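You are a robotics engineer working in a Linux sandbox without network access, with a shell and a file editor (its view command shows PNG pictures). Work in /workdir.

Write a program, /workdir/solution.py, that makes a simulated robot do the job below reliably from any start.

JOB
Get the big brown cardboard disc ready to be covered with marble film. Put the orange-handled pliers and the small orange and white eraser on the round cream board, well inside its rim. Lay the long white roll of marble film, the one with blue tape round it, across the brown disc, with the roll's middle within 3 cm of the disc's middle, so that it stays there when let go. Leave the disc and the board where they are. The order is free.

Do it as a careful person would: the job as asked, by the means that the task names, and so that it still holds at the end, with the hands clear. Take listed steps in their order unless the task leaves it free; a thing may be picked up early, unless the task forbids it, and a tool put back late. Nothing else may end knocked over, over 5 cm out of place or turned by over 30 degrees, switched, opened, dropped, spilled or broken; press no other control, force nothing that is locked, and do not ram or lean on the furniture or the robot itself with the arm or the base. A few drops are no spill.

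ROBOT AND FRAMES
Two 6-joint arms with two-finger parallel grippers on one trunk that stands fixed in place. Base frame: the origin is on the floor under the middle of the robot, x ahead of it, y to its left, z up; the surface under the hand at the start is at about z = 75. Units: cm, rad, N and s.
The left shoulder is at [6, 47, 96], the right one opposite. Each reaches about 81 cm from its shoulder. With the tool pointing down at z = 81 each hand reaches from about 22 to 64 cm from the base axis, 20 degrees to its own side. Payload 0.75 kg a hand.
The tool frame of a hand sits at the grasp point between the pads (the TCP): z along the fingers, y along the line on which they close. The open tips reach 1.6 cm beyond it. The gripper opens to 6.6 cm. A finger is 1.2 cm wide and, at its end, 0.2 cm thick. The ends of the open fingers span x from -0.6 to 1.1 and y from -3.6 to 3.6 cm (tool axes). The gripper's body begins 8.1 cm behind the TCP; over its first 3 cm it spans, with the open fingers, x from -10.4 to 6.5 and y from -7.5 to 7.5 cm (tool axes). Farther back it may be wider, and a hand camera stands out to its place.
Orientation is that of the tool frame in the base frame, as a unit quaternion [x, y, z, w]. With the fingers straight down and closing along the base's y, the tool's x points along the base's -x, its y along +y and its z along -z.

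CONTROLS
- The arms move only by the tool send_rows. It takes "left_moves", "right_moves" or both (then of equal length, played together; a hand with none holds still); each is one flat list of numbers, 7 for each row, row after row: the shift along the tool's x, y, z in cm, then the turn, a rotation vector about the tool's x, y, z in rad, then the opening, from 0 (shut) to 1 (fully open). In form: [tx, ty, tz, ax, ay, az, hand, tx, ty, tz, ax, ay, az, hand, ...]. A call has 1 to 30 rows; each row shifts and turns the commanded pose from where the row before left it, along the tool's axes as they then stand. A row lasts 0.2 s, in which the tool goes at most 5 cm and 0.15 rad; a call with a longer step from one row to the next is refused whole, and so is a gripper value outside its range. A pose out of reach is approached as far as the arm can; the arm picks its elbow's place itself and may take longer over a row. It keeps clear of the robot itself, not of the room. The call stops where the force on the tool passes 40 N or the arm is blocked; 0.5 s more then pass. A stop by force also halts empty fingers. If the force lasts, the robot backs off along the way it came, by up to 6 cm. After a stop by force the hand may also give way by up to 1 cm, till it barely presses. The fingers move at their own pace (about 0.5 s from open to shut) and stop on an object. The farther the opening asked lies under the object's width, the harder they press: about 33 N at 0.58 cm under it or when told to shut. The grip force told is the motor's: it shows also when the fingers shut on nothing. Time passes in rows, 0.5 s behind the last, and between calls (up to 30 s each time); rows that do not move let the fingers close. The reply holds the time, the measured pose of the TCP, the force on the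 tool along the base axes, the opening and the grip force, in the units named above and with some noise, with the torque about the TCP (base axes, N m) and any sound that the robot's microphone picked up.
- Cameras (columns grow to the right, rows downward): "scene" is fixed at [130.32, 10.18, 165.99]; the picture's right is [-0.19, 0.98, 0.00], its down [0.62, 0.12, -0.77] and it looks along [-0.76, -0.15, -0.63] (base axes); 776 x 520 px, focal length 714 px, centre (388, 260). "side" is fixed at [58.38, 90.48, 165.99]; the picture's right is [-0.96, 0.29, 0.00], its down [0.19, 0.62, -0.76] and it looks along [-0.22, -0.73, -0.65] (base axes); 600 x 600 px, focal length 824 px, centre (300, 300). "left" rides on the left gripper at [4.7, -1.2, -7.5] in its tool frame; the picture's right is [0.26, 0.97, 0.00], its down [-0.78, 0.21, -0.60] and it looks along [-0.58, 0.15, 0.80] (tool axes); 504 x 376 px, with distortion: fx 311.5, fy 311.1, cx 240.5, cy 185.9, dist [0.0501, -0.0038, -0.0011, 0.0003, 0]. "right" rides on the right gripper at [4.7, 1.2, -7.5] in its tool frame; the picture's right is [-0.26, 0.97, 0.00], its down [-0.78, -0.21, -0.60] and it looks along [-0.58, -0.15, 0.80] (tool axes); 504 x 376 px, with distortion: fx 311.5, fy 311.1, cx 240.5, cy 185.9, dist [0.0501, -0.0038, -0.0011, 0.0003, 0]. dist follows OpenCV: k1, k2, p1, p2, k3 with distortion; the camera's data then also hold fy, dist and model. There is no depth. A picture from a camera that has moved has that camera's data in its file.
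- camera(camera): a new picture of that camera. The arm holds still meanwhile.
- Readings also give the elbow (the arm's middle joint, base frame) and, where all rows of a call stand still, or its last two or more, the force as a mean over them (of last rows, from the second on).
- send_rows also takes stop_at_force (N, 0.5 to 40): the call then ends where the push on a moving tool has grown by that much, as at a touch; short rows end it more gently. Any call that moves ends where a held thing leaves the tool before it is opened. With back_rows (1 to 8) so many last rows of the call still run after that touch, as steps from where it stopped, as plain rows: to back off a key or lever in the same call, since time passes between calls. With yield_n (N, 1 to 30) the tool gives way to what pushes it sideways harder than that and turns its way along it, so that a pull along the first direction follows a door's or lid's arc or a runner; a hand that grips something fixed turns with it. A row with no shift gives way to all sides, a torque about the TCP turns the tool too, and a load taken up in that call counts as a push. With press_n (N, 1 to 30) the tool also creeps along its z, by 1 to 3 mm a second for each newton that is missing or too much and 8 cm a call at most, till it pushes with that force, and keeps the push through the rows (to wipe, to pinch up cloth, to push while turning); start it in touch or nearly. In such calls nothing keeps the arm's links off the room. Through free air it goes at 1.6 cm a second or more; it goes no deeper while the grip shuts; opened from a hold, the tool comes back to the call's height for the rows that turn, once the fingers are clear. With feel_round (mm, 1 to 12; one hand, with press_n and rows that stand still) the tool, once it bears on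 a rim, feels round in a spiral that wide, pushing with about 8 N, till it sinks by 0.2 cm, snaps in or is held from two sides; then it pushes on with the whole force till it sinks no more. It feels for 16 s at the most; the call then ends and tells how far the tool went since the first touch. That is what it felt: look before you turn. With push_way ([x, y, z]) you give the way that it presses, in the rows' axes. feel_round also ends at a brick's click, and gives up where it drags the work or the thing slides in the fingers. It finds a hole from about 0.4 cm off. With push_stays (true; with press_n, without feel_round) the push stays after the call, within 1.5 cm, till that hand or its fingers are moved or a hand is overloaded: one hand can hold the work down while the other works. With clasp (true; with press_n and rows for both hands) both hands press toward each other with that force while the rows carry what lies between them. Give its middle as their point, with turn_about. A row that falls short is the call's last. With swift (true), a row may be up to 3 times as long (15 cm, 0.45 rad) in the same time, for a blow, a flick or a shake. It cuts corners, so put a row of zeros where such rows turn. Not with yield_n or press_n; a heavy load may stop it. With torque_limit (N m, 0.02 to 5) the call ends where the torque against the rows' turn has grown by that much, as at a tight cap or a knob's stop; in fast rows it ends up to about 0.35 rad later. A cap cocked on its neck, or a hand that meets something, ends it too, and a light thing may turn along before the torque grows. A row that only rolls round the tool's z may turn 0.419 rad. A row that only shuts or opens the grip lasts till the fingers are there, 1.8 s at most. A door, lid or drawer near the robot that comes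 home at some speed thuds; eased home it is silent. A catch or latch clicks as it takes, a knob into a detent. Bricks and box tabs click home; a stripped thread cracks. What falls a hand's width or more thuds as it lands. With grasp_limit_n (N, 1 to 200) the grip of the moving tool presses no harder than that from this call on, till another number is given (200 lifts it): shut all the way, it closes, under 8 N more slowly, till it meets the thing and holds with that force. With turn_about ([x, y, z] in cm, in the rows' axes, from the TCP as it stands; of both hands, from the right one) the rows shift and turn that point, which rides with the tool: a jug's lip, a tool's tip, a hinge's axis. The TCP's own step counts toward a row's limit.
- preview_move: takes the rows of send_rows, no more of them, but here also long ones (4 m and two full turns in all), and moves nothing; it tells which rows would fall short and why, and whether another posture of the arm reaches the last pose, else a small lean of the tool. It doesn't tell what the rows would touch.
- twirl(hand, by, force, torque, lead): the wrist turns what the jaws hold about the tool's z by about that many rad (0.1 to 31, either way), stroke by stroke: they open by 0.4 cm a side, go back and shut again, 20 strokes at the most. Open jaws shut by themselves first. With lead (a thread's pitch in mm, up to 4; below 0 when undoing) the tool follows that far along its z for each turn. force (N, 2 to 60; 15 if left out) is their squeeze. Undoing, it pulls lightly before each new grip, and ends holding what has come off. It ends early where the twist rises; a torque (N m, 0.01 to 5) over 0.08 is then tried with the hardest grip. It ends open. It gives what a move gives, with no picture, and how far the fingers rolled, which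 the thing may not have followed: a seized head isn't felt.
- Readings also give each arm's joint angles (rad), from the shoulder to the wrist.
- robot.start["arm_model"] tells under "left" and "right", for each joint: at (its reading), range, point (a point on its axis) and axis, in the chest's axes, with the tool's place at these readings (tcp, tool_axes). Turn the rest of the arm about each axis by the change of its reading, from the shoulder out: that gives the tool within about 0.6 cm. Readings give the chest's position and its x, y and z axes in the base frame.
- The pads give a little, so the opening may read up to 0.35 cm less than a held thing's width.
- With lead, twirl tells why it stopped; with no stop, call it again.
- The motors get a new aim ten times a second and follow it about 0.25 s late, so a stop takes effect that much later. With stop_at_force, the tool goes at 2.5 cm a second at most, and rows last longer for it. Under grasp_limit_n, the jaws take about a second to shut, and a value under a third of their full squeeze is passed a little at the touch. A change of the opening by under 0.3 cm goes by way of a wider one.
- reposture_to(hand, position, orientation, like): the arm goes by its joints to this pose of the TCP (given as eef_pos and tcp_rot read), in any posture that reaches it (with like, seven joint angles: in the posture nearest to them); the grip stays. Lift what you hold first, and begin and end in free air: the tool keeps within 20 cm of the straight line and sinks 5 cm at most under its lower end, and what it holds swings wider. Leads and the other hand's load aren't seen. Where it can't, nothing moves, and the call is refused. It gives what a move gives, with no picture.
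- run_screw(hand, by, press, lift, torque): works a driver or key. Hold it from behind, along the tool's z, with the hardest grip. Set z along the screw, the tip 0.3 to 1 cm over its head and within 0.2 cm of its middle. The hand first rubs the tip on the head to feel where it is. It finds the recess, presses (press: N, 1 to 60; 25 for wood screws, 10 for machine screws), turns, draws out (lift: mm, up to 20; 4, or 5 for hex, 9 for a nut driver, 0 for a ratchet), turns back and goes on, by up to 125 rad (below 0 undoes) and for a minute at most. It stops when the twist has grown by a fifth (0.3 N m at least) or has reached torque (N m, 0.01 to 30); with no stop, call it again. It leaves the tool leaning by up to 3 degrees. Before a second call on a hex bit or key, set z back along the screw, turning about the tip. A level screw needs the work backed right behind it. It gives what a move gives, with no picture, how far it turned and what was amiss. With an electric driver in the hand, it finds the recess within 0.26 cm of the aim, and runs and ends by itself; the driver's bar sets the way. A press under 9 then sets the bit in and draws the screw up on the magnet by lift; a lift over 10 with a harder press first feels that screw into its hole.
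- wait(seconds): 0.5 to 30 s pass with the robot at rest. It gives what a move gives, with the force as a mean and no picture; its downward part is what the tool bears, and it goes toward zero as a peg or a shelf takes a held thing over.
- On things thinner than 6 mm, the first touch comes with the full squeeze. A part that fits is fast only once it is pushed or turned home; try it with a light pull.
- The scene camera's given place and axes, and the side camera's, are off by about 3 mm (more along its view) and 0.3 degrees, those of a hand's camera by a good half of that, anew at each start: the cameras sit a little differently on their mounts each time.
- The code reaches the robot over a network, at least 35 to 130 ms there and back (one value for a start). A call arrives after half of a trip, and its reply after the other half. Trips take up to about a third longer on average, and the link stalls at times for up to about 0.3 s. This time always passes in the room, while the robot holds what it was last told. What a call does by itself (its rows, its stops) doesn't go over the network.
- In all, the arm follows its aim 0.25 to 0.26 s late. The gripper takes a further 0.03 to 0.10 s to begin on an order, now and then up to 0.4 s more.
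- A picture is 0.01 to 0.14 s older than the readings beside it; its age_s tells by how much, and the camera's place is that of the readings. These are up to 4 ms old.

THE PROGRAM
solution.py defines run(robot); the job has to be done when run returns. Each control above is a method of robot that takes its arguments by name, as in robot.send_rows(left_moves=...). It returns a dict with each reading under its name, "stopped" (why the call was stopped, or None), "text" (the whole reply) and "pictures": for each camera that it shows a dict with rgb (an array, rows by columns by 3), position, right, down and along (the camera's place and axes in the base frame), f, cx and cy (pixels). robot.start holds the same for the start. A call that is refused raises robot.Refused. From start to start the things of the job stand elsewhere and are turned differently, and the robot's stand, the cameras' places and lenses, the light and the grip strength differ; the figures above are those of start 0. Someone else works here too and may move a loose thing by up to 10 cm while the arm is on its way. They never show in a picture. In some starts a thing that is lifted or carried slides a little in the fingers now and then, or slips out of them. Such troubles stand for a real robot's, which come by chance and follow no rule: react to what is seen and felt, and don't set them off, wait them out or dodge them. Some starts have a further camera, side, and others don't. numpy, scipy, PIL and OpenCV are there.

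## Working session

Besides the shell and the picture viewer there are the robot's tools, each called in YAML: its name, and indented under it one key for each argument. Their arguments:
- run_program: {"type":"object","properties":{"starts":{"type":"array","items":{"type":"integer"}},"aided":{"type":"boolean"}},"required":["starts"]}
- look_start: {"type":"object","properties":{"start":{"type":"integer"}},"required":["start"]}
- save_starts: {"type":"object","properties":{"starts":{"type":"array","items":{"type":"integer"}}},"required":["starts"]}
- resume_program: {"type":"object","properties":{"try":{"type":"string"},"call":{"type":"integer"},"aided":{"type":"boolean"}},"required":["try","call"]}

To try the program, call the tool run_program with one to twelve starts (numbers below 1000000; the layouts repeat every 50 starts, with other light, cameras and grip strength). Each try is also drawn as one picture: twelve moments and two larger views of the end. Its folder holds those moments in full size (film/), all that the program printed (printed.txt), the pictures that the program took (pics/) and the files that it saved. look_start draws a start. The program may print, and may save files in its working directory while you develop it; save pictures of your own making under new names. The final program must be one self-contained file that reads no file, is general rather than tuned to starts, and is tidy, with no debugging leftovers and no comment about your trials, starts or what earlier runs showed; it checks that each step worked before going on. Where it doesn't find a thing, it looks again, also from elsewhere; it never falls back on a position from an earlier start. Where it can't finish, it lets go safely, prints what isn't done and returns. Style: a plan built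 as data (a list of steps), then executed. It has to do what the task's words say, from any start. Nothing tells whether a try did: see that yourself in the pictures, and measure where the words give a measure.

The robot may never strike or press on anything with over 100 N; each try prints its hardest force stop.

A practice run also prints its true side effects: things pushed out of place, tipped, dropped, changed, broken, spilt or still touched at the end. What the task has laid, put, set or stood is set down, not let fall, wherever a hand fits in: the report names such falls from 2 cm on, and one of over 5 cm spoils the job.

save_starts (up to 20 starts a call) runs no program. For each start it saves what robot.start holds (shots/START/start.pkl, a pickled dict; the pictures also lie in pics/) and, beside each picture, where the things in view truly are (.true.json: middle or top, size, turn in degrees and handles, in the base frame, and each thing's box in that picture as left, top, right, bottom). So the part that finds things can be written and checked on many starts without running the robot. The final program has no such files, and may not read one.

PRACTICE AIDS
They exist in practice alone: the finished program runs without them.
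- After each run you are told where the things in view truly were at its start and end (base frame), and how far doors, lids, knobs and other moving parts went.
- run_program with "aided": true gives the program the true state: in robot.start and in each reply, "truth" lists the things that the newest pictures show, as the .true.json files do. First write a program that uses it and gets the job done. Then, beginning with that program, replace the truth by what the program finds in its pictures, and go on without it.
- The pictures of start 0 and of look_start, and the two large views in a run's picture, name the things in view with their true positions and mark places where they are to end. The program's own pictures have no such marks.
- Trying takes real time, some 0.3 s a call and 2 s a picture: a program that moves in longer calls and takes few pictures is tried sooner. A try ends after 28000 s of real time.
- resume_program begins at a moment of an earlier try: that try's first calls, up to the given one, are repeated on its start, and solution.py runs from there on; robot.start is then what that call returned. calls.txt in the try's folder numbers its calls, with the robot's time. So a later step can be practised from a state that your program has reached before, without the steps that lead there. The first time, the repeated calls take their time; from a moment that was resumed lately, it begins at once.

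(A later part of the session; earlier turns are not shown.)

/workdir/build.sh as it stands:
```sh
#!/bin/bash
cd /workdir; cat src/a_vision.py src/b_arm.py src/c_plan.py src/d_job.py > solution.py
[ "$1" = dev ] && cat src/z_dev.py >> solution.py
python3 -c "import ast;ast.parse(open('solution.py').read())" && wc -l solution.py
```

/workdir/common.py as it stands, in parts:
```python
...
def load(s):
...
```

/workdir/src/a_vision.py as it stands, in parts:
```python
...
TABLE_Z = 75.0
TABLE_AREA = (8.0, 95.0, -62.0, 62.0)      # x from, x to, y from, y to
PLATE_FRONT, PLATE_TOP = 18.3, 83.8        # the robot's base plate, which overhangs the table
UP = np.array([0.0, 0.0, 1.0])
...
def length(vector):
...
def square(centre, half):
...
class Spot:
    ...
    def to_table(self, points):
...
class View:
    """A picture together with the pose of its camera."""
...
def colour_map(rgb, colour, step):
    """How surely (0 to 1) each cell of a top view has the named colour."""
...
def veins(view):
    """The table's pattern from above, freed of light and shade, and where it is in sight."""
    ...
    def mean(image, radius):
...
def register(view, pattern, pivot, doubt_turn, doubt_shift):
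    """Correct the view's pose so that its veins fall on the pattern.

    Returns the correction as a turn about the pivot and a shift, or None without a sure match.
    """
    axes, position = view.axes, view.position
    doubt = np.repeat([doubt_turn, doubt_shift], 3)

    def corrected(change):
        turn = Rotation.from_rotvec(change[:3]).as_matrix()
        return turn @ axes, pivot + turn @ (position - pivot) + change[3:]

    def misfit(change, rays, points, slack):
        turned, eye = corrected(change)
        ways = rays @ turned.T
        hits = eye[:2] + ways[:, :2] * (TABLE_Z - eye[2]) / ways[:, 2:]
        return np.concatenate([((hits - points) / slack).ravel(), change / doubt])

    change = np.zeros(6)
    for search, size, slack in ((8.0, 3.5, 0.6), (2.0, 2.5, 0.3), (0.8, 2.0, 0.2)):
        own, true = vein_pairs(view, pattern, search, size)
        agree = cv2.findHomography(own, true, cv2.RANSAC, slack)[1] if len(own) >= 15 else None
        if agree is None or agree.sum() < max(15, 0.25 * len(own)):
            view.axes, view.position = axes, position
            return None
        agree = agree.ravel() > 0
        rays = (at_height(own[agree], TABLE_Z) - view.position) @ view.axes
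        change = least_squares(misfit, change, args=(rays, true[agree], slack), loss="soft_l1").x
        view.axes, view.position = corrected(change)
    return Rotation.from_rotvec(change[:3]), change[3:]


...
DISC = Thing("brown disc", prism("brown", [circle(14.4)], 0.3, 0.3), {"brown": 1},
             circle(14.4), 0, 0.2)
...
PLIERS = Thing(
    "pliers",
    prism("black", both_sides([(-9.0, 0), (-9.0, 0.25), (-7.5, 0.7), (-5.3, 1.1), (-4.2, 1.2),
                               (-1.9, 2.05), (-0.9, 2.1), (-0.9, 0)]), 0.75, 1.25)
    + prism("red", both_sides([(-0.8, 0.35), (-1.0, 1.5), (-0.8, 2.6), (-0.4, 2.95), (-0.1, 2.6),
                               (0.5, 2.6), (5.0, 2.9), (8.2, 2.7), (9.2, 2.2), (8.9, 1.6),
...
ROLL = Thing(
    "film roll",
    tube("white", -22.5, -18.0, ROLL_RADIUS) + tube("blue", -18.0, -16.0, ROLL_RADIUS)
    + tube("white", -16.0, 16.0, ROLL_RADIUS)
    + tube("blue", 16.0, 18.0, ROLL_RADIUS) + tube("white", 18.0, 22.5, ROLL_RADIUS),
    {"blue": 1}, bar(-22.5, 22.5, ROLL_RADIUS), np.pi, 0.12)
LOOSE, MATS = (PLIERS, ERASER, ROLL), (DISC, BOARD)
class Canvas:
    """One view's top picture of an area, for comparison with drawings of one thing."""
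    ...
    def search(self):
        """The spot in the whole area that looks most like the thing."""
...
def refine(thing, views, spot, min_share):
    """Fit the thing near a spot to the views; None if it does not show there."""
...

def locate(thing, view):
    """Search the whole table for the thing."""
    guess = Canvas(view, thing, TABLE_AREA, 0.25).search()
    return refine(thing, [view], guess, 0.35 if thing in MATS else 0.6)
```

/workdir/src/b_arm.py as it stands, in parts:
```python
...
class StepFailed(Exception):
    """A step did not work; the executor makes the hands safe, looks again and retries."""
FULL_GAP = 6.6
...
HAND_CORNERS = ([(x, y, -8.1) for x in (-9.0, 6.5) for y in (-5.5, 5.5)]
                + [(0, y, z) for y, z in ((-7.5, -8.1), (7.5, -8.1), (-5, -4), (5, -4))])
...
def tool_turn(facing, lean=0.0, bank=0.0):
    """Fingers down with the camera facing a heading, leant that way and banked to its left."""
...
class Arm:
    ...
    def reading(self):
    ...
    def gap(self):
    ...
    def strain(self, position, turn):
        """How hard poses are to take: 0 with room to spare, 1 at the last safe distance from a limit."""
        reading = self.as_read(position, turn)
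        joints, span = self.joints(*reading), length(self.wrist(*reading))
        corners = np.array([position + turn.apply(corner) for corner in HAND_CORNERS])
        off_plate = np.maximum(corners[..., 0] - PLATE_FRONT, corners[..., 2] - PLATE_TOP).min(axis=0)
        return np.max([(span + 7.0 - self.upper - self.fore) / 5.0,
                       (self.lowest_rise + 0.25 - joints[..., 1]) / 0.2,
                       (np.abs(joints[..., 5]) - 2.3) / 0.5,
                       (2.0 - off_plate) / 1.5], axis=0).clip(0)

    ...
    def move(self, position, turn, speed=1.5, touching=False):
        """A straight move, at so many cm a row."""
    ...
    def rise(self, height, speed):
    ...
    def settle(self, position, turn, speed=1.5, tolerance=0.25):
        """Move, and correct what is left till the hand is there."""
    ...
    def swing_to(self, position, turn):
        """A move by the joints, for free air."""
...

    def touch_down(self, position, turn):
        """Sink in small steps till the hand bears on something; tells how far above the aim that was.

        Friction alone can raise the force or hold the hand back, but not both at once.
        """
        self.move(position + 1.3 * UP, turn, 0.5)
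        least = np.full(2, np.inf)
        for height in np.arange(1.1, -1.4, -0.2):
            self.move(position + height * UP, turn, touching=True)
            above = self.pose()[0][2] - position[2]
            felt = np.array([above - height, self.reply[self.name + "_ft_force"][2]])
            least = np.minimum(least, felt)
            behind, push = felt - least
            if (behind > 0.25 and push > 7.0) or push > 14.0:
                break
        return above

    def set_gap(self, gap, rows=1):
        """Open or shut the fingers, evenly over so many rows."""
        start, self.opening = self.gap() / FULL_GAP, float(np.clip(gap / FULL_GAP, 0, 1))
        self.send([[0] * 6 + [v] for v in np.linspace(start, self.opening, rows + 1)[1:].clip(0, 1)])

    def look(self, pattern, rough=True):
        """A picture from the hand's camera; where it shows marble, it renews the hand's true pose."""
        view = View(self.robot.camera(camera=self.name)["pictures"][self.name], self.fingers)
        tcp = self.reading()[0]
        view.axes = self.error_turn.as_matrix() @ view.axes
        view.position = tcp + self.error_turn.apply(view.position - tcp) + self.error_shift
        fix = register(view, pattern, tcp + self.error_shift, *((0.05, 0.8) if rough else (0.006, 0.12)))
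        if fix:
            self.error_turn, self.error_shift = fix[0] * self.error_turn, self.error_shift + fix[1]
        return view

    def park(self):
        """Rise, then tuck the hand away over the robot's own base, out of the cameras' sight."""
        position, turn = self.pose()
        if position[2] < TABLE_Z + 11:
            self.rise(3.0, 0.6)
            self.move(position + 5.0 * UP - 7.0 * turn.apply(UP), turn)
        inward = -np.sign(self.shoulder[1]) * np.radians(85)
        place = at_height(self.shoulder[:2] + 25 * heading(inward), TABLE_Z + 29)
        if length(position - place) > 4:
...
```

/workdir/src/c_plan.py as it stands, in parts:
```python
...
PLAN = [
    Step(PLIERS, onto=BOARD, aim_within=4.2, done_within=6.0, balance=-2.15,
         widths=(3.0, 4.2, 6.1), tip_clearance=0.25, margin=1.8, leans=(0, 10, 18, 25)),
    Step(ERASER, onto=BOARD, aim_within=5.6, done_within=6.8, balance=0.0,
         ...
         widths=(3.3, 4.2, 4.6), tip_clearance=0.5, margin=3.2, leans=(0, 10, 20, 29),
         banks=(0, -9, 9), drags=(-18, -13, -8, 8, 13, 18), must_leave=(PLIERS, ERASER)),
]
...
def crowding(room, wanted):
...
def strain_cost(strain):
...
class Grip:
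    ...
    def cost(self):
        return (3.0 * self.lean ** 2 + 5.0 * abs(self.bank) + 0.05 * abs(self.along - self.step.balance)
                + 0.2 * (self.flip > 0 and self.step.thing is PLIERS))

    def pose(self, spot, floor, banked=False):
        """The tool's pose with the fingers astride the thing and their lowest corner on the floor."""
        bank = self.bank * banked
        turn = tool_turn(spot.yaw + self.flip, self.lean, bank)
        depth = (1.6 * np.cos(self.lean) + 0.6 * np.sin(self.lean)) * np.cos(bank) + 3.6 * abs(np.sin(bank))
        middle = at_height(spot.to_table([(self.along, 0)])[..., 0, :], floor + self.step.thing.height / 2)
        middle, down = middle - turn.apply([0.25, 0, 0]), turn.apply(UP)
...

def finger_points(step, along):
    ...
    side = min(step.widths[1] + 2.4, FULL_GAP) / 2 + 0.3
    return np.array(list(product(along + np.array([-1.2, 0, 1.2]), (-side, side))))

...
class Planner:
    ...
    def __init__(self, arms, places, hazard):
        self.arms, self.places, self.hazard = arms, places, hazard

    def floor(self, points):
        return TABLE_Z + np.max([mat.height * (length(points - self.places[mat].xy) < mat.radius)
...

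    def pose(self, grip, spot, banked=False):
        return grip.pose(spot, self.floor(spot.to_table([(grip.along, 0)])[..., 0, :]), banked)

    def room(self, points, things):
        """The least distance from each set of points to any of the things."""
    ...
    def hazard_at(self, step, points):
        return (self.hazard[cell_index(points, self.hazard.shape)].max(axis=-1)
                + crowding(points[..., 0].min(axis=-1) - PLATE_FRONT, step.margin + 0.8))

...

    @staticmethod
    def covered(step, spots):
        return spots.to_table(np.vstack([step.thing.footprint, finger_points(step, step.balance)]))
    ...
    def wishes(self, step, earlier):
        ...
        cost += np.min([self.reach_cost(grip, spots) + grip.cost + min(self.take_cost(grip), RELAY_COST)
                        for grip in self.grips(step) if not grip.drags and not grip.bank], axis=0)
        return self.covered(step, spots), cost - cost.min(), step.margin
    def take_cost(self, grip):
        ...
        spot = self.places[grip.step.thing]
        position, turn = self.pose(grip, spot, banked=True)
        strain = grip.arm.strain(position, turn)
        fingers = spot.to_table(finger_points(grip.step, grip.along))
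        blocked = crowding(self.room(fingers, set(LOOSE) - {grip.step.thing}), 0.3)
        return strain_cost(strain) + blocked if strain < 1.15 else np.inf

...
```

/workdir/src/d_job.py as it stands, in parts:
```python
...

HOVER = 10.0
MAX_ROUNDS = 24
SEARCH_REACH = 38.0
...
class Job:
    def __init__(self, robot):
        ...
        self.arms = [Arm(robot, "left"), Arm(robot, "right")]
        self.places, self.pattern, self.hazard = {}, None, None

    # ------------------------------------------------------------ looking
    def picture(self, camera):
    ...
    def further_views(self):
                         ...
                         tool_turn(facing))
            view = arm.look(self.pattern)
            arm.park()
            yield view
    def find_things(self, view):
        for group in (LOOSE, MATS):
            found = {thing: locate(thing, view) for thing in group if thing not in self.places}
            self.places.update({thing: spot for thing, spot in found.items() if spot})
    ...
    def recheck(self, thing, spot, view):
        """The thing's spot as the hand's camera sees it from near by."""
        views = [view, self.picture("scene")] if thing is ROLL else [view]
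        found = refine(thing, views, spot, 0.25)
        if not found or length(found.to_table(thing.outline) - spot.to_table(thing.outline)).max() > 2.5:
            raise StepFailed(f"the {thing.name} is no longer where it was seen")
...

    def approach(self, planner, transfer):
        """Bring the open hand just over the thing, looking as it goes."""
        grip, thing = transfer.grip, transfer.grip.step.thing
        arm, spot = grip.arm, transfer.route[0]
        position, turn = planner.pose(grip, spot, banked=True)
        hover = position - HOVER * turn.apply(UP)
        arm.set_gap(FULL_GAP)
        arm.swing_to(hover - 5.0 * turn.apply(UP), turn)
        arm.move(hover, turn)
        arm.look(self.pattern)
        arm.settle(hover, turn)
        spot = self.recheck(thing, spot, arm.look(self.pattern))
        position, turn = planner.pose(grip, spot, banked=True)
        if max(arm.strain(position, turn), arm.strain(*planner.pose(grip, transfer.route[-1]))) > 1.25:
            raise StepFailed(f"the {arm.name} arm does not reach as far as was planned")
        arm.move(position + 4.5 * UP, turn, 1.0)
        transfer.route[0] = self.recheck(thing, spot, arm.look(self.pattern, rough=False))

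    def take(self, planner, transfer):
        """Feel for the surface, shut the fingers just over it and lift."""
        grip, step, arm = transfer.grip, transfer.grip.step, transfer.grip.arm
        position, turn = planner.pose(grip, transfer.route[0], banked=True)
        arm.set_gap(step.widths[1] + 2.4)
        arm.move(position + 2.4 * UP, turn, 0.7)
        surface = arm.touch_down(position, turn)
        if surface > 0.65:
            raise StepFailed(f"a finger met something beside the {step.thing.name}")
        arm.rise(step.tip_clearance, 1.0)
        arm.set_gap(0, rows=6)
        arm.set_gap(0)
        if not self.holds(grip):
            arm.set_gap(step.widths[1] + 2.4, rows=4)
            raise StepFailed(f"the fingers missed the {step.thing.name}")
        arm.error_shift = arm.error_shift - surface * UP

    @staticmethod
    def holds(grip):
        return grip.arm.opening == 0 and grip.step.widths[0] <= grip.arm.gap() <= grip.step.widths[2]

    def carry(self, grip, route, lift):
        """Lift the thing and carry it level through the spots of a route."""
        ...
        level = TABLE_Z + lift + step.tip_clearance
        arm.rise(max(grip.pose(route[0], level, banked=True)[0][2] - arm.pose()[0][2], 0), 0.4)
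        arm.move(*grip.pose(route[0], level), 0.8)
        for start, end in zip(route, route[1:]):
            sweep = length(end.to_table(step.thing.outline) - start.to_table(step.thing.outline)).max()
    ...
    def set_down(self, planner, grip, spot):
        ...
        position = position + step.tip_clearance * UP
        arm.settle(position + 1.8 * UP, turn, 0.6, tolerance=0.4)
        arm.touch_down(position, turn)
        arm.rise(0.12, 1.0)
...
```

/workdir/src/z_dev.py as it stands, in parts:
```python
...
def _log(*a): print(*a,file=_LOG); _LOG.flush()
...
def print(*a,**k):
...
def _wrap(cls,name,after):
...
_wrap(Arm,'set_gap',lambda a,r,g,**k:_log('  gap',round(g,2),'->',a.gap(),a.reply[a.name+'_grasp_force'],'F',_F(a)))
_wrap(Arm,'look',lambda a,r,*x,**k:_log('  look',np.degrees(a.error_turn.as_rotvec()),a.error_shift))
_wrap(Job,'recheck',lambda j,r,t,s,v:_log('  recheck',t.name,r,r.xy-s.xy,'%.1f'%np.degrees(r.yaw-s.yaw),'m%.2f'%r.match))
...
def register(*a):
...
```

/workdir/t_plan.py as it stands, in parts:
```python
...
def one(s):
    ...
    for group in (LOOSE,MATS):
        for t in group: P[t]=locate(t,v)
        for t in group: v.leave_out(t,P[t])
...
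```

```bash
cd /workdir && python3 - <<'E'
def edit(p):
    global s,path
    path=p; s=open(p).read()
def rep(a,b,n=1):
    global s
    assert s.count(a)==n,(s.count(a),a)
    s=s.replace(a,b)
def done(): open(path,'w').write(s)

edit('src/a_vision.py')
rep('''    def misfit(change, rays, points, slack):
        turned, eye = corrected(change)
        ways = rays @ turned.T
        hits = eye[:2] + ways[:, :2] * (TABLE_Z - eye[2]) / ways[:, 2:]
        return np.concatenate([((hits - points) / slack).ravel(), change / doubt])
''','''    def misfit(change, rays, points):
        turned, eye = corrected(change)
        ways = rays @ turned.T
        hits = eye[:2] + ways[:, :2] * (TABLE_Z - eye[2]) / ways[:, 2:]
        spread = (0.05 + 0.012 * length(rays)) * np.sqrt(len(rays) / 15)    # far marble tells less
        return np.concatenate([((hits - points) / spread[:, None]).ravel(), change / doubt])
''')
rep('args=(rays, true[agree], slack), loss="soft_l1")','args=(rays, true[agree]))')
rep('''def locate(thing, view):
    """Search the whole table for the thing."""
    guess = Canvas(view, thing, TABLE_AREA, 0.25).search()
    return refine(thing, [view], guess, 0.35 if thing in MATS else 0.6)''','''def locate(thing, view, min_share, area=TABLE_AREA):
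    """Search an area for the thing."""
    return refine(thing, [view], Canvas(view, thing, area, 0.25).search(), min_share)''')
done()

edit('src/b_arm.py')
rep('''        corners = np.array([position + turn.apply(corner) for corner in HAND_CORNERS])''','''        corners = np.array([reading[0] + turn.apply(corner) for corner in HAND_CORNERS])''')
rep('(span + 7.0 - self.upper','(span + 8.0 - self.upper')
a=s.index('    def touch_down'); b=s.index('    def set_gap')
s=s[:a]+'''    def touch_down(self, position, turn, start):
        """Sink in small steps till the hand bears on something; tells how far above the aim that was.

        Friction alone can raise the force or hold the hand back, but not both at once.
        """
        least = np.full(2, np.inf)
        for height in np.arange(start, -1.6, -0.25):
            self.move(position + height * UP, turn, touching=height < start)
            above = self.pose()[0][2] - position[2]
            felt = np.array([above - height, self.reply[self.name + "_ft_force"][2]])
            least = np.minimum(least, felt)
            behind, push = felt - least
            if behind > 0.2 and push > 3.0 and behind * push > 2.0:
                break
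        return above

'''+s[b:]
a=s.index('    def look'); b=s.index('    def park')
s=s[:a]+'''    def placed(self, picture):
        """A picture from the hand's camera, with the camera where it truly is."""
        view, tcp = View(picture, self.fingers), self.reading()[0]
        view.axes = self.error_turn.as_matrix() @ view.axes
        view.position = tcp + self.error_turn.apply(view.position - tcp) + self.error_shift
        return view

    def look(self):
        return self.placed(self.robot.camera(camera=self.name)["pictures"][self.name])

    def calibrate(self, view, pattern, doubt_shift=0.3):
        """Renew the hand's true pose from the marble in its view, if there is enough of it."""
        fix = register(view, pattern, self.pose()[0], 0.05, doubt_shift)
        if fix:
            self.error_turn, self.error_shift = fix[0] * self.error_turn, self.error_shift + fix[1]
        return view

'''+s[b:]
done()

edit('src/a_vision.py')
rep('''doubt = np.repeat([doubt_turn, doubt_shift], 3)''','''doubt = np.array([doubt_turn] * 3 + [doubt_shift] * 2 + [min(doubt_shift, 0.25)])''')
done()

edit('src/c_plan.py')
rep('''balance=-2.15,
         widths=(3.0, 4.2, 6.1), tip_clearance=0.25''','''balance=-0.2,
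         widths=(4.9, 5.9, 6.3), tip_clearance=0.3''')
rep('banks=(0, -9, 9)','banks=(0, -8, 8, -15, 15)')
rep('''3.0 * self.lean ** 2 + 5.0 * abs(self.bank) +''','''3.0 * self.lean ** 2 + 35 * self.bank ** 2 +''')
rep('''abs(self.along - self.step.balance)
                + 0.2 * (self.flip > 0 and self.step.thing is PLIERS))''','''abs(self.along - self.step.balance))''')
rep('''    def pose(self, spot, floor, banked=False):''','''    def pose(self, spot, floor):''')
rep('''        bank = self.bank * banked
        turn = tool_turn(spot.yaw + self.flip, self.lean, bank)
        depth = (1.6 * np.cos(self.lean) + 0.6 * np.sin(self.lean)) * np.cos(bank) + 3.6 * abs(np.sin(bank))
''','''        turn = tool_turn(spot.yaw + self.flip, self.lean, self.bank)
        depth = ((1.6 * np.cos(self.lean) + 0.6 * np.sin(self.lean)) * np.cos(self.bank)
                 + 3.5 * abs(np.sin(self.bank)))
''')
rep('''    def pose(self, grip, spot, banked=False):
        return grip.pose(spot, self.floor(spot.to_table([(grip.along, 0)])[..., 0, :]), banked)''','''    def pose(self, grip, spot):
        return grip.pose(spot, self.floor(spot.to_table([(grip.along, 0)])[..., 0, :]))''')
rep('self.pose(grip, spot, banked=True)','self.pose(grip, spot)')
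rep('''        self.arms, self.places, self.hazard = arms, places, hazard
''','''        self.arms, self.places, self.hazard = arms, places, hazard
        self.plate_front = PLATE_FRONT + np.mean([arm.error_shift[0] for arm in arms])
''')
rep('min(axis=-1) - PLATE_FRONT, step.margin','min(axis=-1) - self.plate_front, step.margin')
rep('''along + np.array([-1.2, 0, 1.2])''','''along + np.array([-1.0, 0, 1.0])''')
rep('''        blocked = crowding(self.room(fingers, set(LOOSE) - {grip.step.thing}), 0.3)
        return strain_cost(strain) + blocked if strain < 1.15 else np.inf''','''        room = self.room(fingers, set(LOOSE) - {grip.step.thing})
        return strain_cost(strain) + 0.2 * crowding(room, 0.3) if strain < 1.15 and room > -0.3 else np.inf''')
rep('if not grip.drags and not grip.bank], axis=0)','if not grip.drags and abs(grip.bank) < 0.2], axis=0)',2)
done()

edit('src/d_job.py')
rep('''        self.places, self.pattern, self.hazard = {}, None, None
''','''        self.places, self.hazard = {}, None
        self.pattern = veins(View(robot.start["pictures"]["scene"]))[0]
        for arm in self.arms:
            arm.calibrate(arm.placed(robot.start["pictures"][arm.name]), self.pattern, doubt_shift=1.5)
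''')
rep('view = arm.look(self.pattern)\n            arm.park()','view = arm.calibrate(arm.look(), self.pattern)\n            arm.park()')
rep('''        for group in (LOOSE, MATS):
            found = {thing: locate(thing, view) for''','''        for group, min_share in ((LOOSE, 0.6), (MATS, 0.35)):
            found = {thing: locate(thing, view, min_share) for''')
rep('''        views = [view, self.picture("scene")] if thing is ROLL else [view]
        found = refine(thing, views, spot, 0.25)
''','''        if thing is ROLL:
            found = refine(thing, [view, self.picture("scene")], spot, 0.25)
        else:
            found = refine(thing, [view], spot, 0.25) or locate(thing, view, 0.25, square(spot.xy, thing.radius + 4))
''')
a=s.index('    def approach'); b=s.index('    @staticmethod\n    def holds')
s=s[:a]+'''    def approach(self, planner, transfer):
        """Bring the open hand just over the thing, looking as it goes."""
        grip, thing = transfer.grip, transfer.grip.step.thing
        arm, spot = grip.arm, transfer.route[0]
        position, turn = planner.pose(grip, spot)
        back = -turn.apply(UP)
        arm.set_gap(FULL_GAP)
        arm.swing_to(position + 17.0 * back, turn)
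        arm.calibrate(arm.look(), self.pattern)
        arm.settle(position + 9.0 * back, turn)
        spot = self.recheck(thing, spot, arm.calibrate(arm.look(), self.pattern))
        position, turn = planner.pose(grip, spot)
        if max(arm.strain(position, turn), arm.strain(*planner.pose(grip, transfer.route[-1]))) > 1.25:
            raise StepFailed(f"the {arm.name} arm does not reach as far as was planned")
        arm.move(position + 5.5 * UP, turn, 1.0)
        arm.move(position + max(3.2, thing.height + 0.5) * UP, turn, 0.7)
        transfer.route[0] = self.recheck(thing, spot, arm.look())

    def take(self, planner, transfer):
        """Feel for the surface and shut the fingers just over it."""
        grip, step, arm = transfer.grip, transfer.grip.step, transfer.grip.arm
        position, turn = planner.pose(grip, transfer.route[0])
        arm.set_gap(step.widths[1] + 2.4)
        for aside in (0, 0.35, -0.35):
            aim = position + aside * turn.apply([0, 1, 0])
            arm.move(aim + 2.5 * UP, turn, 0.6)
            surface = arm.touch_down(aim, turn, 1.9)
            if surface < 0.7:
                break
            arm.rise(2.5 - surface, 0.6)
        else:
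            arm.error_shift = arm.error_shift - 0.25 * UP
            raise StepFailed(f"a finger met something beside the {step.thing.name}")
        arm.rise(step.tip_clearance, 1.0)
        arm.set_gap(0, rows=6)
        arm.set_gap(0)
        if not self.holds(grip):
            arm.set_gap(step.widths[1] + 2.4, rows=4)
            raise StepFailed(f"the fingers missed the {step.thing.name}")
        arm.error_shift = arm.error_shift - surface * UP

'''+s[b:]
rep('''        arm.rise(max(grip.pose(route[0], level, banked=True)[0][2] - arm.pose()[0][2], 0), 0.4)
        arm.move(*grip.pose(route[0], level), 0.8)
''','''        arm.move(*grip.pose(route[0], level), 0.4)
''')
rep('''        arm.settle(position + 1.8 * UP, turn, 0.6, tolerance=0.4)
        arm.touch_down(position, turn)''','''        arm.settle(position + 1.9 * UP, turn, 0.6, tolerance=0.4)
        arm.touch_down(position, turn, 1.3)''')
rep('HOVER = 10.0\n','')
done()

edit('src/z_dev.py')
rep("_wrap(Arm,'look',","_wrap(Arm,'calibrate',")
s+='''
_held={}
def _shot(arm,tag):
    th=_held['thing']; v=arm.look(); m=colour_map(v.rgb,next(iter(th.colours)),1).astype(np.float32)
    if tag=='shut':
        _held['ref']=m; _held['n']=_held.get('n',0)+1; _held['ims']=[]
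    ref=_held['ref']; sc=cv2.matchTemplate(np.pad(m,60),ref,cv2.TM_CCORR)/max((ref**2).sum(),1); k=np.unravel_index(sc.argmax(),sc.shape)
    _log('  HOLD',th.name,tag,'n',int(ref.sum()),'shift',np.subtract(k,60),'best %.2f kept %.2f'%(sc.max(),sc[60,60]),'gap',arm.gap())
    _held['ims'].append(cv2.resize(v.lens['rgb'],None,fx=.5,fy=.5,interpolation=cv2.INTER_AREA)); cv2.imwrite('hold%d.png'%_held['n'],np.hstack(_held['ims'])[...,::-1])
def _took(j,r,p,t): _held['thing']=t.grip.step.thing; _shot(t.grip.arm,'shut')
_wrap(Job,'take',_took)
def _fol(a,r,path,touching=False):
    if a.opening==0 and len(path)>3 and 'ref' in _held and a.gap()>.5: _shot(a,'moved')
_wrap(Arm,'follow',_fol)
'''
done()
E
sed -i 's/P\[t\]=locate(t,v)/P[t]=locate(t,v,0.4)/' t_plan.py; ./build.sh dev; cat > t_reg.py <<'E'
import sys,time
exec(''.join(open('src/'+f).read() for f in ('a_vision.py','b_arm.py','c_plan.py','d_job.py')))
from common import load
np.set_printoptions(suppress=True,precision=1,linewidth=220,sign=' ')
class Rb: pass
for s in range(40):
    st,T=load(s); rb=Rb(); rb.start=st; j=Job(rb)
    d=locate(DISC,View(st['pictures']['scene']),.4).xy-T['cardboard disc']['centre'][:2]
    print(s,d,*[(np.degrees(a.error_turn.as_rotvec()),a.error_shift) for a in j.arms])
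E
python3 t_reg.py | sed 's/array//g'
```

```text
1124 solution.py
0 [-1.3 -0.4] (([-1.1,  5.3,  2.1]), ([-1.8,  0.1, -0. ])) (([-2. , -1.3, -5. ]), ([-1. , -0.7,  0. ]))
1 [-0.4  0.6] (([-1.1, -4.3, -3.4]), ([-1. , -0.9,  0.1])) (([ 4.1,  0.3,  1.7]), ([-0.8,  0.9, -0. ]))
2 [ 0.4  0.1] (([ 0.6,  0.8,  2.7]), ([ 0.5,  0.3, -0.1])) (([-1.2, -2.7,  4.3]), ([ 0.5,  0.3, -0. ]))
3 [ 0.3  0.5] (([ 0.1, -1.7, -2.9]), ([ 0.7,  0. , -0. ])) (([ 3. ,  1.9, -1.6]), ([-0.2,  0.6, -0. ]))
4 [-0.6  0.2] (([ 2.4, -1.1, -2.3]), ([-0.3,  0.4,  0. ])) (([ 3.2,  3.4,  0.1]), ([-0.8,  0.1, -0. ]))
5 [ 0.5  0.2] (([-1.1, -2.6, -1.1]), ([ 0.6, -0.7,  0. ])) (([ 1.9,  2.1,  0.3]), ([ 0.4,  0.3, -0.1]))
6 [ 0.2  0.7] (([ 1.3, -2. ,  0.9]), ([ 0.4,  0.6, -0. ])) (([-1.3, -1.4,  4. ]), ([ 0.3,  0.5, -0. ]))
7 [-0.2  0.9] (([-2. , -1.1,  1.9]), ([-0.2,  0.1, -0. ])) (([ 1.7,  2.1,  2.4]), ([-0.2,  0.7, -0.1]))
8 [ 0.1  0.1] (([ 2.6, -0.1,  1.2]), ([ 0.2,  0.6,  0. ])) (([ 1. , -1. , -1.5]), ([-0.1,  0.3,  0. ]))
9 [ 0.3  1. ] (([ 0.7, -1.8,  1.2]), ([ 0.6,  0.3,  0. ])) (([-1.8, -0.9, -0.5]), ([ 0.6, -0.1, -0. ]))
10 [ 0.4  0.1] (([-1. , -0.5,  1.8]), ([ 0.1, -0.4,  0. ])) (([-1.9, -4.8, -3.9]), ([ 1.1, -0.3, -0. ]))
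11 [ 0.  0.] (([ 0.6, -1.5, -0.6]), ([-0.5,  0.1,  0.1])) (([-2.4, -1.5,  1.3]), ([ 0.4, -0.3,  0. ]))
12 [-0.3  0.7] (([ 0.9, -2. , -0.5]), ([ 0. ,  0.6,  0. ])) (([ 2.2, -1.2, -2.9]), ([-0.7,  0.9,  0. ]))
13 [ 0.1  0.8] (([-1.5,  3.7,  2.9]), ([-0.5,  0.5, -0. ])) (([-1.5, -0.4,  1.5]), ([-0.1,  0.4,  0. ]))
14 [ 0.3  1. ] (([ 2.8, -1.7, -0. ]), ([ 1.1,  1.1, -0. ])) (([-0.8,  0.4,  2.5]), ([ 0.2,  0.4, -0. ]))
15 [ 0.4  0.2] (([-1.2,  1.1,  1.4]), ([ 0.2,  0. , -0.1])) (([ 0.6,  2.7, -1.8]), ([ 0.3, -0.5, -0. ]))
16 [ 0.6  0.4] (([-0.9, -2.2, -1.2]), ([ 0.5, -0.2, -0. ])) (([-0.5, -2.4,  0.6]), ([ 0.8,  0.2,  0. ]))
17 [ 0.4  0.5] (([-1.8,  1.3,  1.8]), ([-0.2, -0. , -0. ])) (([-0.5, -1.4,  0.2]), ([ 0.5,  0.6, -0. ]))
18 [-0.9  0.3] (([ 0.9,  0.9,  0.1]), ([-0.4,  0.6, -0. ])) (([ 1.1, -0.6,  1.3]), ([-0.6,  0.6, -0. ]))
19 [ 0.4  0.7] (([ 1.3,  0.2, -0.6]), ([ 0.5,  0.8, -0. ])) (([-1.1, -0.5,  2.3]), ([ 0.7,  0.4, -0. ]))
20 [ 0.4  0.5] (([ 0.1,  0.2, -1. ]), ([ 0.6,  0.3, -0.1])) (([ 0.7,  2.1,  0.5]), ([ 0.3,  0.2, -0. ]))
21 [ 0.4  0.9] (([ 0.7, -1.1, -0.8]), ([ 0.1,  0.5,  0. ])) (([ 0.7,  2.1,  0.4]), ([ 0.5,  0.6, -0.1]))
22 [ 0.8 -0.6] (([ 0.3, -0.4, -4.3]), ([ 0.1, -0.8,  0. ])) (([-1.5,  0.9, -6.3]), ([ 0.6, -0.9, -0.1]))
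23 [-0.1 -0.6] (([-1.2, -0.7, -1.8]), ([ 0.3, -0.4, -0. ])) (([-4.8, -2.7,  2.9]), ([ 0.8, -0.9,  0.1]))
24 [ 0.1 -0.6] (([-4.3,  1. ,  1.4]), ([-1.4, -1.8,  0.1])) (([-3.1, -1.7,  5.2]), ([ 0.3, -0.7,  0.1]))
25 [-0.3  0.1] (([ 1.7,  0.1, -1.1]), ([ 0.1,  0.4,  0. ])) (([-2.2, -0. ,  0.6]), ([ 0. , -0.6, -0. ]))
26 [ 0.1  0.1] (([ 0.4, -1.5, -2.5]), ([ 0.2, -0.5,  0. ])) (([-1. ,  1. ,  1.6]), ([ 0.4, -0.4, -0. ]))
27 [ 0.3 -0.3] (([ 4.9,  0.1, -4.4]), ([ 0.9,  0.2, -0.1])) (([-1. ,  2.8, -0.9]), ([ 0.2, -0.8, -0. ]))
28 [-0.1 -0.6] (([ 0.2, -3.2,  0.2]), ([-0.1, -0.7,  0.1])) (([ 2.3,  1.2, -1.3]), ([-0.4, -0.7,  0.1]))
29 [ 0.   0.8] (([ 4. , -0.1,  2.6]), ([ 0.4,  1.9,  0.1])) (([-1.6, -0.3,  2.1]), ([ 0. ,  0. ,  0.1]))
30 [-0.5 -0.6] (([-2.6,  3.6,  1.2]), ([-0.4, -0.3, -0.1])) (([-1.2,  0.1,  2.7]), ([-0.4, -0.4,  0. ]))
31 [-0.1 -0.1] (([ 2.3, -0.3, -3.2]), ([-0. ,  0.2,  0. ])) (([ 2. ,  2.6, -3. ]), ([-0.2, -0.2, -0.1]))
32 [ 1.2  0.6] (([ 2.1, -1.3,  0.9]), ([ 1.2,  1. , -0.1])) (([ 1.5, -0.4, -1.6]), ([ 0.9, -0.2, -0.1]))
33 [-0.8 -0.7] (([-0.3, -1.8,  0.6]), ([-0.3, -0.8,  0. ])) (([-1.7,  0. , -1.8]), ([-0.3, -0.7,  0. ]))
34 [ 0.2  1.7] (([-0.2, -0.7,  1.7]), ([ 0.5,  1.1, -0.1])) (([ 1.8,  1.7,  2.1]), ([ 0.2,  1.5, -0.1]))
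35 [ 0.7  0.1] (([ 0.6, -3.4,  0.7]), ([ 1.2,  0.5, -0. ])) (([ 2. ,  1.7, -1.3]), ([ 0.5, -0.1, -0.1]))
36 [-0.1  0.2] (([ 0.9,  1.4,  1. ]), ([ 0.1,  0.6, -0. ])) (([-1. ,  1. ,  2.8]), ([-0.2, -0.2,  0. ]))
37 [-0.3 -0.4] (([ 2.6,  1. , -6.3]), ([-0.7,  0.6,  0.1])) (([-0.3,  3.5, -1.3]), ([-0.7, -0.9, -0. ]))
38 [ 0.4  1.3] (([-1.5,  0.1,  0.6]), ([-0. ,  0.5, -0.1])) (([-4.2, -3.4,  1.1]), ([ 1. ,  0.3,  0. ]))
39 [ 0.5  0.8] (([ 0.5,  2.4,  0.5]), ([ 0.4,  0.7, -0. ])) (([-2.6, -1.5, -0.1]), ([ 0.9,  0.2, -0.1]))
```

run_program:
  starts: [0,5,24,1]

```text
start 0: the program ran to its end; ended at 267 s after 226 calls; force stops 0; side effects: none; picture: runs/009_start0/film.png
truly, at the start (base frame, cm): eraser middle [40.3, -10.5, 75.9], turned -90.0 degrees; cream board top [31.3, 17.2, 75.2], turned 89.0 degrees; pliers middle [35.1, -15.0, 76.0], turned -90.0 degrees; taped marble film roll middle [60.0, -10.9, 77.1], turned -90.0 degrees; brown cardboard disc top [36.0, -15.0, 75.3], turned -90.0 degrees; pliers handle middle [37.5, -12.9, 76.0], turned to -0.0 degrees (shut 0.0, open 22.0); cardboard disc middle [36.0, -15.0, 75.2], turned -90.0 degrees; cream board disc middle [31.4, 19.3, 75.1], turned 89.0 degrees; glue gun stand middle [54.3, -39.3, 76.6], turned to -0.0 degrees (shut 0.0, open 135.0)
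truly, at the end (base frame, cm): eraser middle [27.0, 15.7, 75.7], turned -106.0 degrees; cream board top [31.3, 17.2, 75.2], turned 89.0 degrees; pliers middle [31.8, 19.7, 75.9], turned -72.0 degrees; taped marble film roll middle [35.3, -14.6, 77.4], turned -90.0 degrees; brown cardboard disc top [35.3, -15.1, 75.3], turned -90.0 degrees; cream board disc middle [31.4, 19.3, 75.1], turned 89.0 degrees; pliers handle middle [33.5, 22.4, 75.8], turned to 0.0 degrees (shut 0.0, open 22.0); cardboard disc middle [35.3, -15.0, 75.2], turned -90.0 degrees
truly, parts that move: pliers handle turns from 0 (shut) to 22 (open) degrees: -0 at the start, -0 to -0 on the way, 0 at the end; glue gun stand turns from 0 (shut) to 135 (open) degrees: -0 at the start, -0 to -0 on the way, -0 at the end; glue gun trigger turns from 0 (shut) to 16 (open) degrees: -0 at the start, -0 to -0 on the way, -0 at the end
pliers onto the cream board: right hand, from (34.7, -15.7) at 91 deg to (28.0, 0.0) at 91 deg
pliers onto the cream board: left hand, from (28.1, 0.0) at 92 deg to (31.4, 19.2) at 105 deg
Looking again, because the left arm was stopped: stopped in row 12 (left hand): the held thing left the tool; the commanded pose is now the measured one.
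pliers onto the cream board: left hand, from (29.3, 6.8) at 98 deg to (31.4, 19.2) at 105 deg
eraser onto the cream board: right hand, from (39.1, -10.8) at 91 deg to (25.6, 15.5) at 75 deg
film roll onto the brown disc: right hand, from (59.1, -11.2) at 90 deg to (33.9, -15.4) at 88 deg
All steps are done.

start 5: the program ran to its end; ended at 236 s after 192 calls; force stops 0; side effects: none; picture: runs/009_start5/film.png
truly, at the start (base frame, cm): eraser middle [40.3, -15.5, 75.9], turned -90.0 degrees; cream board top [34.0, 16.0, 75.2], turned -90.0 degrees; pliers middle [35.1, -20.0, 76.0], turned -90.0 degrees; taped marble film roll middle [57.1, -11.4, 77.1], turned -90.0 degrees; brown cardboard disc top [36.0, -20.0, 75.3], turned -90.0 degrees; pliers handle middle [37.5, -17.9, 76.0], turned to -0.0 degrees (shut 0.0, open 22.0); cream board disc middle [33.9, 13.9, 75.1], turned -90.0 degrees; cardboard disc middle [36.0, -20.0, 75.2], turned -90.0 degrees; plain cardboard petal middle [50.4, 27.5, 75.1], turned -76.0 degrees; glue gun stand middle [54.3, -44.3, 76.6], turned to -0.0 degrees (shut 0.0, open 135.0); mirror piece middle [47.0, 35.9, 75.5], turned -1.0 degrees; mirror piece middle [49.9, 36.2, 75.5], turned 34.0 degrees; glue gun switch middle [57.5, -52.8, 83.9], slid to -0.0 (shut 0.0, open 0.9); mirror piece middle [47.3, 38.0, 75.5], turned -7.0 degrees
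truly, at the end (base frame, cm): eraser middle [38.5, 9.8, 75.7], turned -105.0 degrees; cream board top [34.0, 16.0, 75.2], turned -90.0 degrees; pliers middle [30.7, 12.4, 75.9], turned -90.0 degrees; taped marble film roll middle [37.3, -18.9, 77.4], turned -98.0 degrees; brown cardboard disc top [35.9, -19.5, 75.3], turned -90.0 degrees; pliers handle middle [33.1, 14.4, 75.8], turned to 0.0 degrees (shut 0.0, open 22.0); cream board disc middle [34.0, 13.9, 75.1], turned -90.0 degrees; cardboard disc middle [35.9, -19.5, 75.2], turned -90.0 degrees
truly, parts that move: pliers handle turns from 0 (shut) to 22 (open) degrees: -0 at the start, -0 to -0 on the way, 0 at the end; glue gun stand turns from 0 (shut) to 135 (open) degrees: -0 at the start, -0 to -0 on the way, -0 at the end; glue gun switch slides from 0 (shut) to 9 (open) mm: -0 at the start, -0 to -0 on the way, -0 at the end; glue gun trigger turns from 0 (shut) to 16 (open) degrees: -0 at the start, -0 to -0 on the way, -0 at the end
pliers onto the cream board: right hand, from (36.5, -20.1) at 90 deg to (32.1, 12.3) at 90 deg
eraser onto the cream board: right hand, from (40.9, -15.3) at 90 deg to (28.0, -4.0) at 70 deg
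eraser onto the cream board: left hand, from (29.1, -2.0) at 251 deg to (39.7, 12.1) at 255 deg
film roll onto the brown disc: right hand, from (57.5, -11.3) at 90 deg to (36.6, -19.6) at 84 deg
All steps are done.

start 24: the program ran to its end; ended at 175 s after 144 calls; force stops 0; side effects: none; picture: runs/009_start24/film.png
truly, at the start (base frame, cm): eraser middle [35.3, -15.5, 75.9], turned -90.0 degrees; cream board top [34.7, 11.5, 75.2], turned 176.0 degrees; pliers middle [30.1, -20.0, 76.0], turned -90.0 degrees; taped marble film roll middle [51.4, -15.1, 77.1], turned -90.0 degrees; brown cardboard disc top [31.0, -20.0, 75.3], turned -90.0 degrees; pliers handle middle [32.5, -17.9, 76.0], turned to -0.0 degrees (shut 0.0, open 22.0); cardboard disc middle [31.0, -20.0, 75.2], turned -90.0 degrees; glue gun stand middle [49.3, -44.2, 76.6], turned to -0.0 degrees (shut 0.0, open 135.0); cream board disc middle [32.6, 11.7, 75.1], turned 176.0 degrees; glue gun switch middle [52.5, -52.8, 83.9], slid to -0.0 (shut 0.0, open 0.9); glue gun middle [53.1, -50.4, 77.8], turned 124.0 degrees; glue gun trigger middle [53.9, -51.6, 79.4], turned to -0.0 degrees (shut 0.0, open 16.0); plain cardboard petal middle [45.3, 27.5, 75.1], turned -76.0 degrees
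truly, at the end (base frame, cm): eraser middle [36.9, 8.9, 75.7], turned -106.0 degrees; cream board top [34.7, 11.5, 75.2], turned 176.0 degrees; pliers middle [28.8, 10.5, 75.9], turned -93.0 degrees; taped marble film roll middle [31.6, -19.6, 77.4], turned -107.0 degrees; brown cardboard disc top [31.1, -19.8, 75.3], turned -90.0 degrees; cardboard disc middle [31.1, -19.8, 75.2], turned -90.0 degrees; pliers handle middle [31.4, 12.4, 75.8], turned to 0.0 degrees (shut 0.0, open 22.0); cream board disc middle [32.6, 11.7, 75.1], turned 176.0 degrees
truly, parts that move: pliers handle turns from 0 (shut) to 22 (open) degrees: -0 at the start, -0 to -0 on the way, 0 at the end; glue gun stand turns from 0 (shut) to 135 (open) degrees: -0 at the start, -0 to -0 on the way, -0 at the end; glue gun switch slides from 0 (shut) to 9 (open) mm: -0 at the start, -0 to -0 on the way, -0 at the end; glue gun trigger turns from 0 (shut) to 16 (open) degrees: -0 at the start, -0 to -0 on the way, -0 at the end
pliers onto the cream board: right hand, from (30.9, -21.0) at 91 deg to (30.3, 9.4) at 90 deg
eraser onto the cream board: right hand, from (35.4, -16.1) at 92 deg to (37.1, 7.7) at 75 deg
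film roll onto the brown disc: right hand, from (51.6, -15.7) at 90 deg to (31.4, -20.3) at 72 deg
All steps are done.

start 1: the program ran to its end; ended at 307 s after 240 calls; force stops 0; side effects: none; picture: runs/009_start1/film.png
truly, at the start (base frame, cm): eraser middle [35.3, -15.5, 75.9], turned -90.0 degrees; cream board top [28.2, 14.0, 75.2], turned -168.0 degrees; pliers middle [30.1, -20.0, 76.0], turned -90.0 degrees; taped marble film roll middle [61.9, -3.4, 77.1], turned -90.0 degrees; brown cardboard disc top [31.0, -20.0, 75.3], turned -90.0 degrees; pliers handle middle [32.5, -17.9, 76.0], turned to -0.0 degrees (shut 0.0, open 22.0); cream board disc middle [26.1, 13.6, 75.1], turned -168.0 degrees; cardboard disc middle [31.0, -20.0, 75.2], turned -90.0 degrees; plain cardboard petal middle [45.4, 27.5, 75.1], turned -76.0 degrees; glue gun stand middle [49.3, -44.3, 76.6], turned to -0.0 degrees (shut 0.0, open 135.0); mirror piece middle [42.0, 35.9, 75.5], turned -1.0 degrees; mirror piece middle [44.9, 36.2, 75.5], turned 34.0 degrees; mirror piece middle [47.2, 35.9, 75.5], turned 29.0 degrees; mirror piece middle [47.1, 38.0, 75.5], turned 82.0 degrees; plain cardboard petal middle [59.4, 27.8, 75.1], turned -98.0 degrees; mirror piece middle [44.2, 39.3, 75.5], turned 46.0 degrees
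truly, at the end (base frame, cm): eraser middle [24.1, 17.2, 75.7], turned -151.0 degrees; cream board top [28.2, 14.0, 75.2], turned -168.0 degrees; pliers middle [28.4, 12.2, 75.9], turned -117.0 degrees; taped marble film roll middle [31.6, -19.8, 77.4], turned 71.0 degrees; brown cardboard disc top [32.0, -19.9, 75.3], turned -90.0 degrees; cream board disc middle [26.1, 13.6, 75.1], turned -168.0 degrees; pliers handle middle [31.5, 12.9, 75.8], turned to 0.0 degrees (shut 0.0, open 22.0); cardboard disc middle [32.0, -19.9, 75.2], turned -90.0 degrees
truly, parts that move: pliers handle turns from 0 (shut) to 22 (open) degrees: -0 at the start, -0 to -0 on the way, 0 at the end; glue gun stand turns from 0 (shut) to 135 (open) degrees: -0 at the start, -0 to -0 on the way, -0 at the end; glue gun trigger turns from 0 (shut) to 16 (open) degrees: -0 at the start, -0 to -0 on the way, -0 at the end
pliers onto the cream board: right hand, from (30.4, -20.0) at 90 deg to (28.6, 12.1) at 60 deg
eraser onto the cream board: right hand, from (34.8, -15.2) at 91 deg to (36.0, -2.0) at 91 deg
eraser onto the cream board: left hand, from (36.3, -1.4) at 92 deg to (23.3, 17.5) at 30 deg
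film roll onto the brown disc: right hand, from (61.6, -3.1) at 90 deg to (52.0, -20.0) at 110 deg
film roll onto the brown disc: right hand, from (51.8, -20.0) at 111 deg to (31.3, -19.5) at 252 deg
All steps are done.
```

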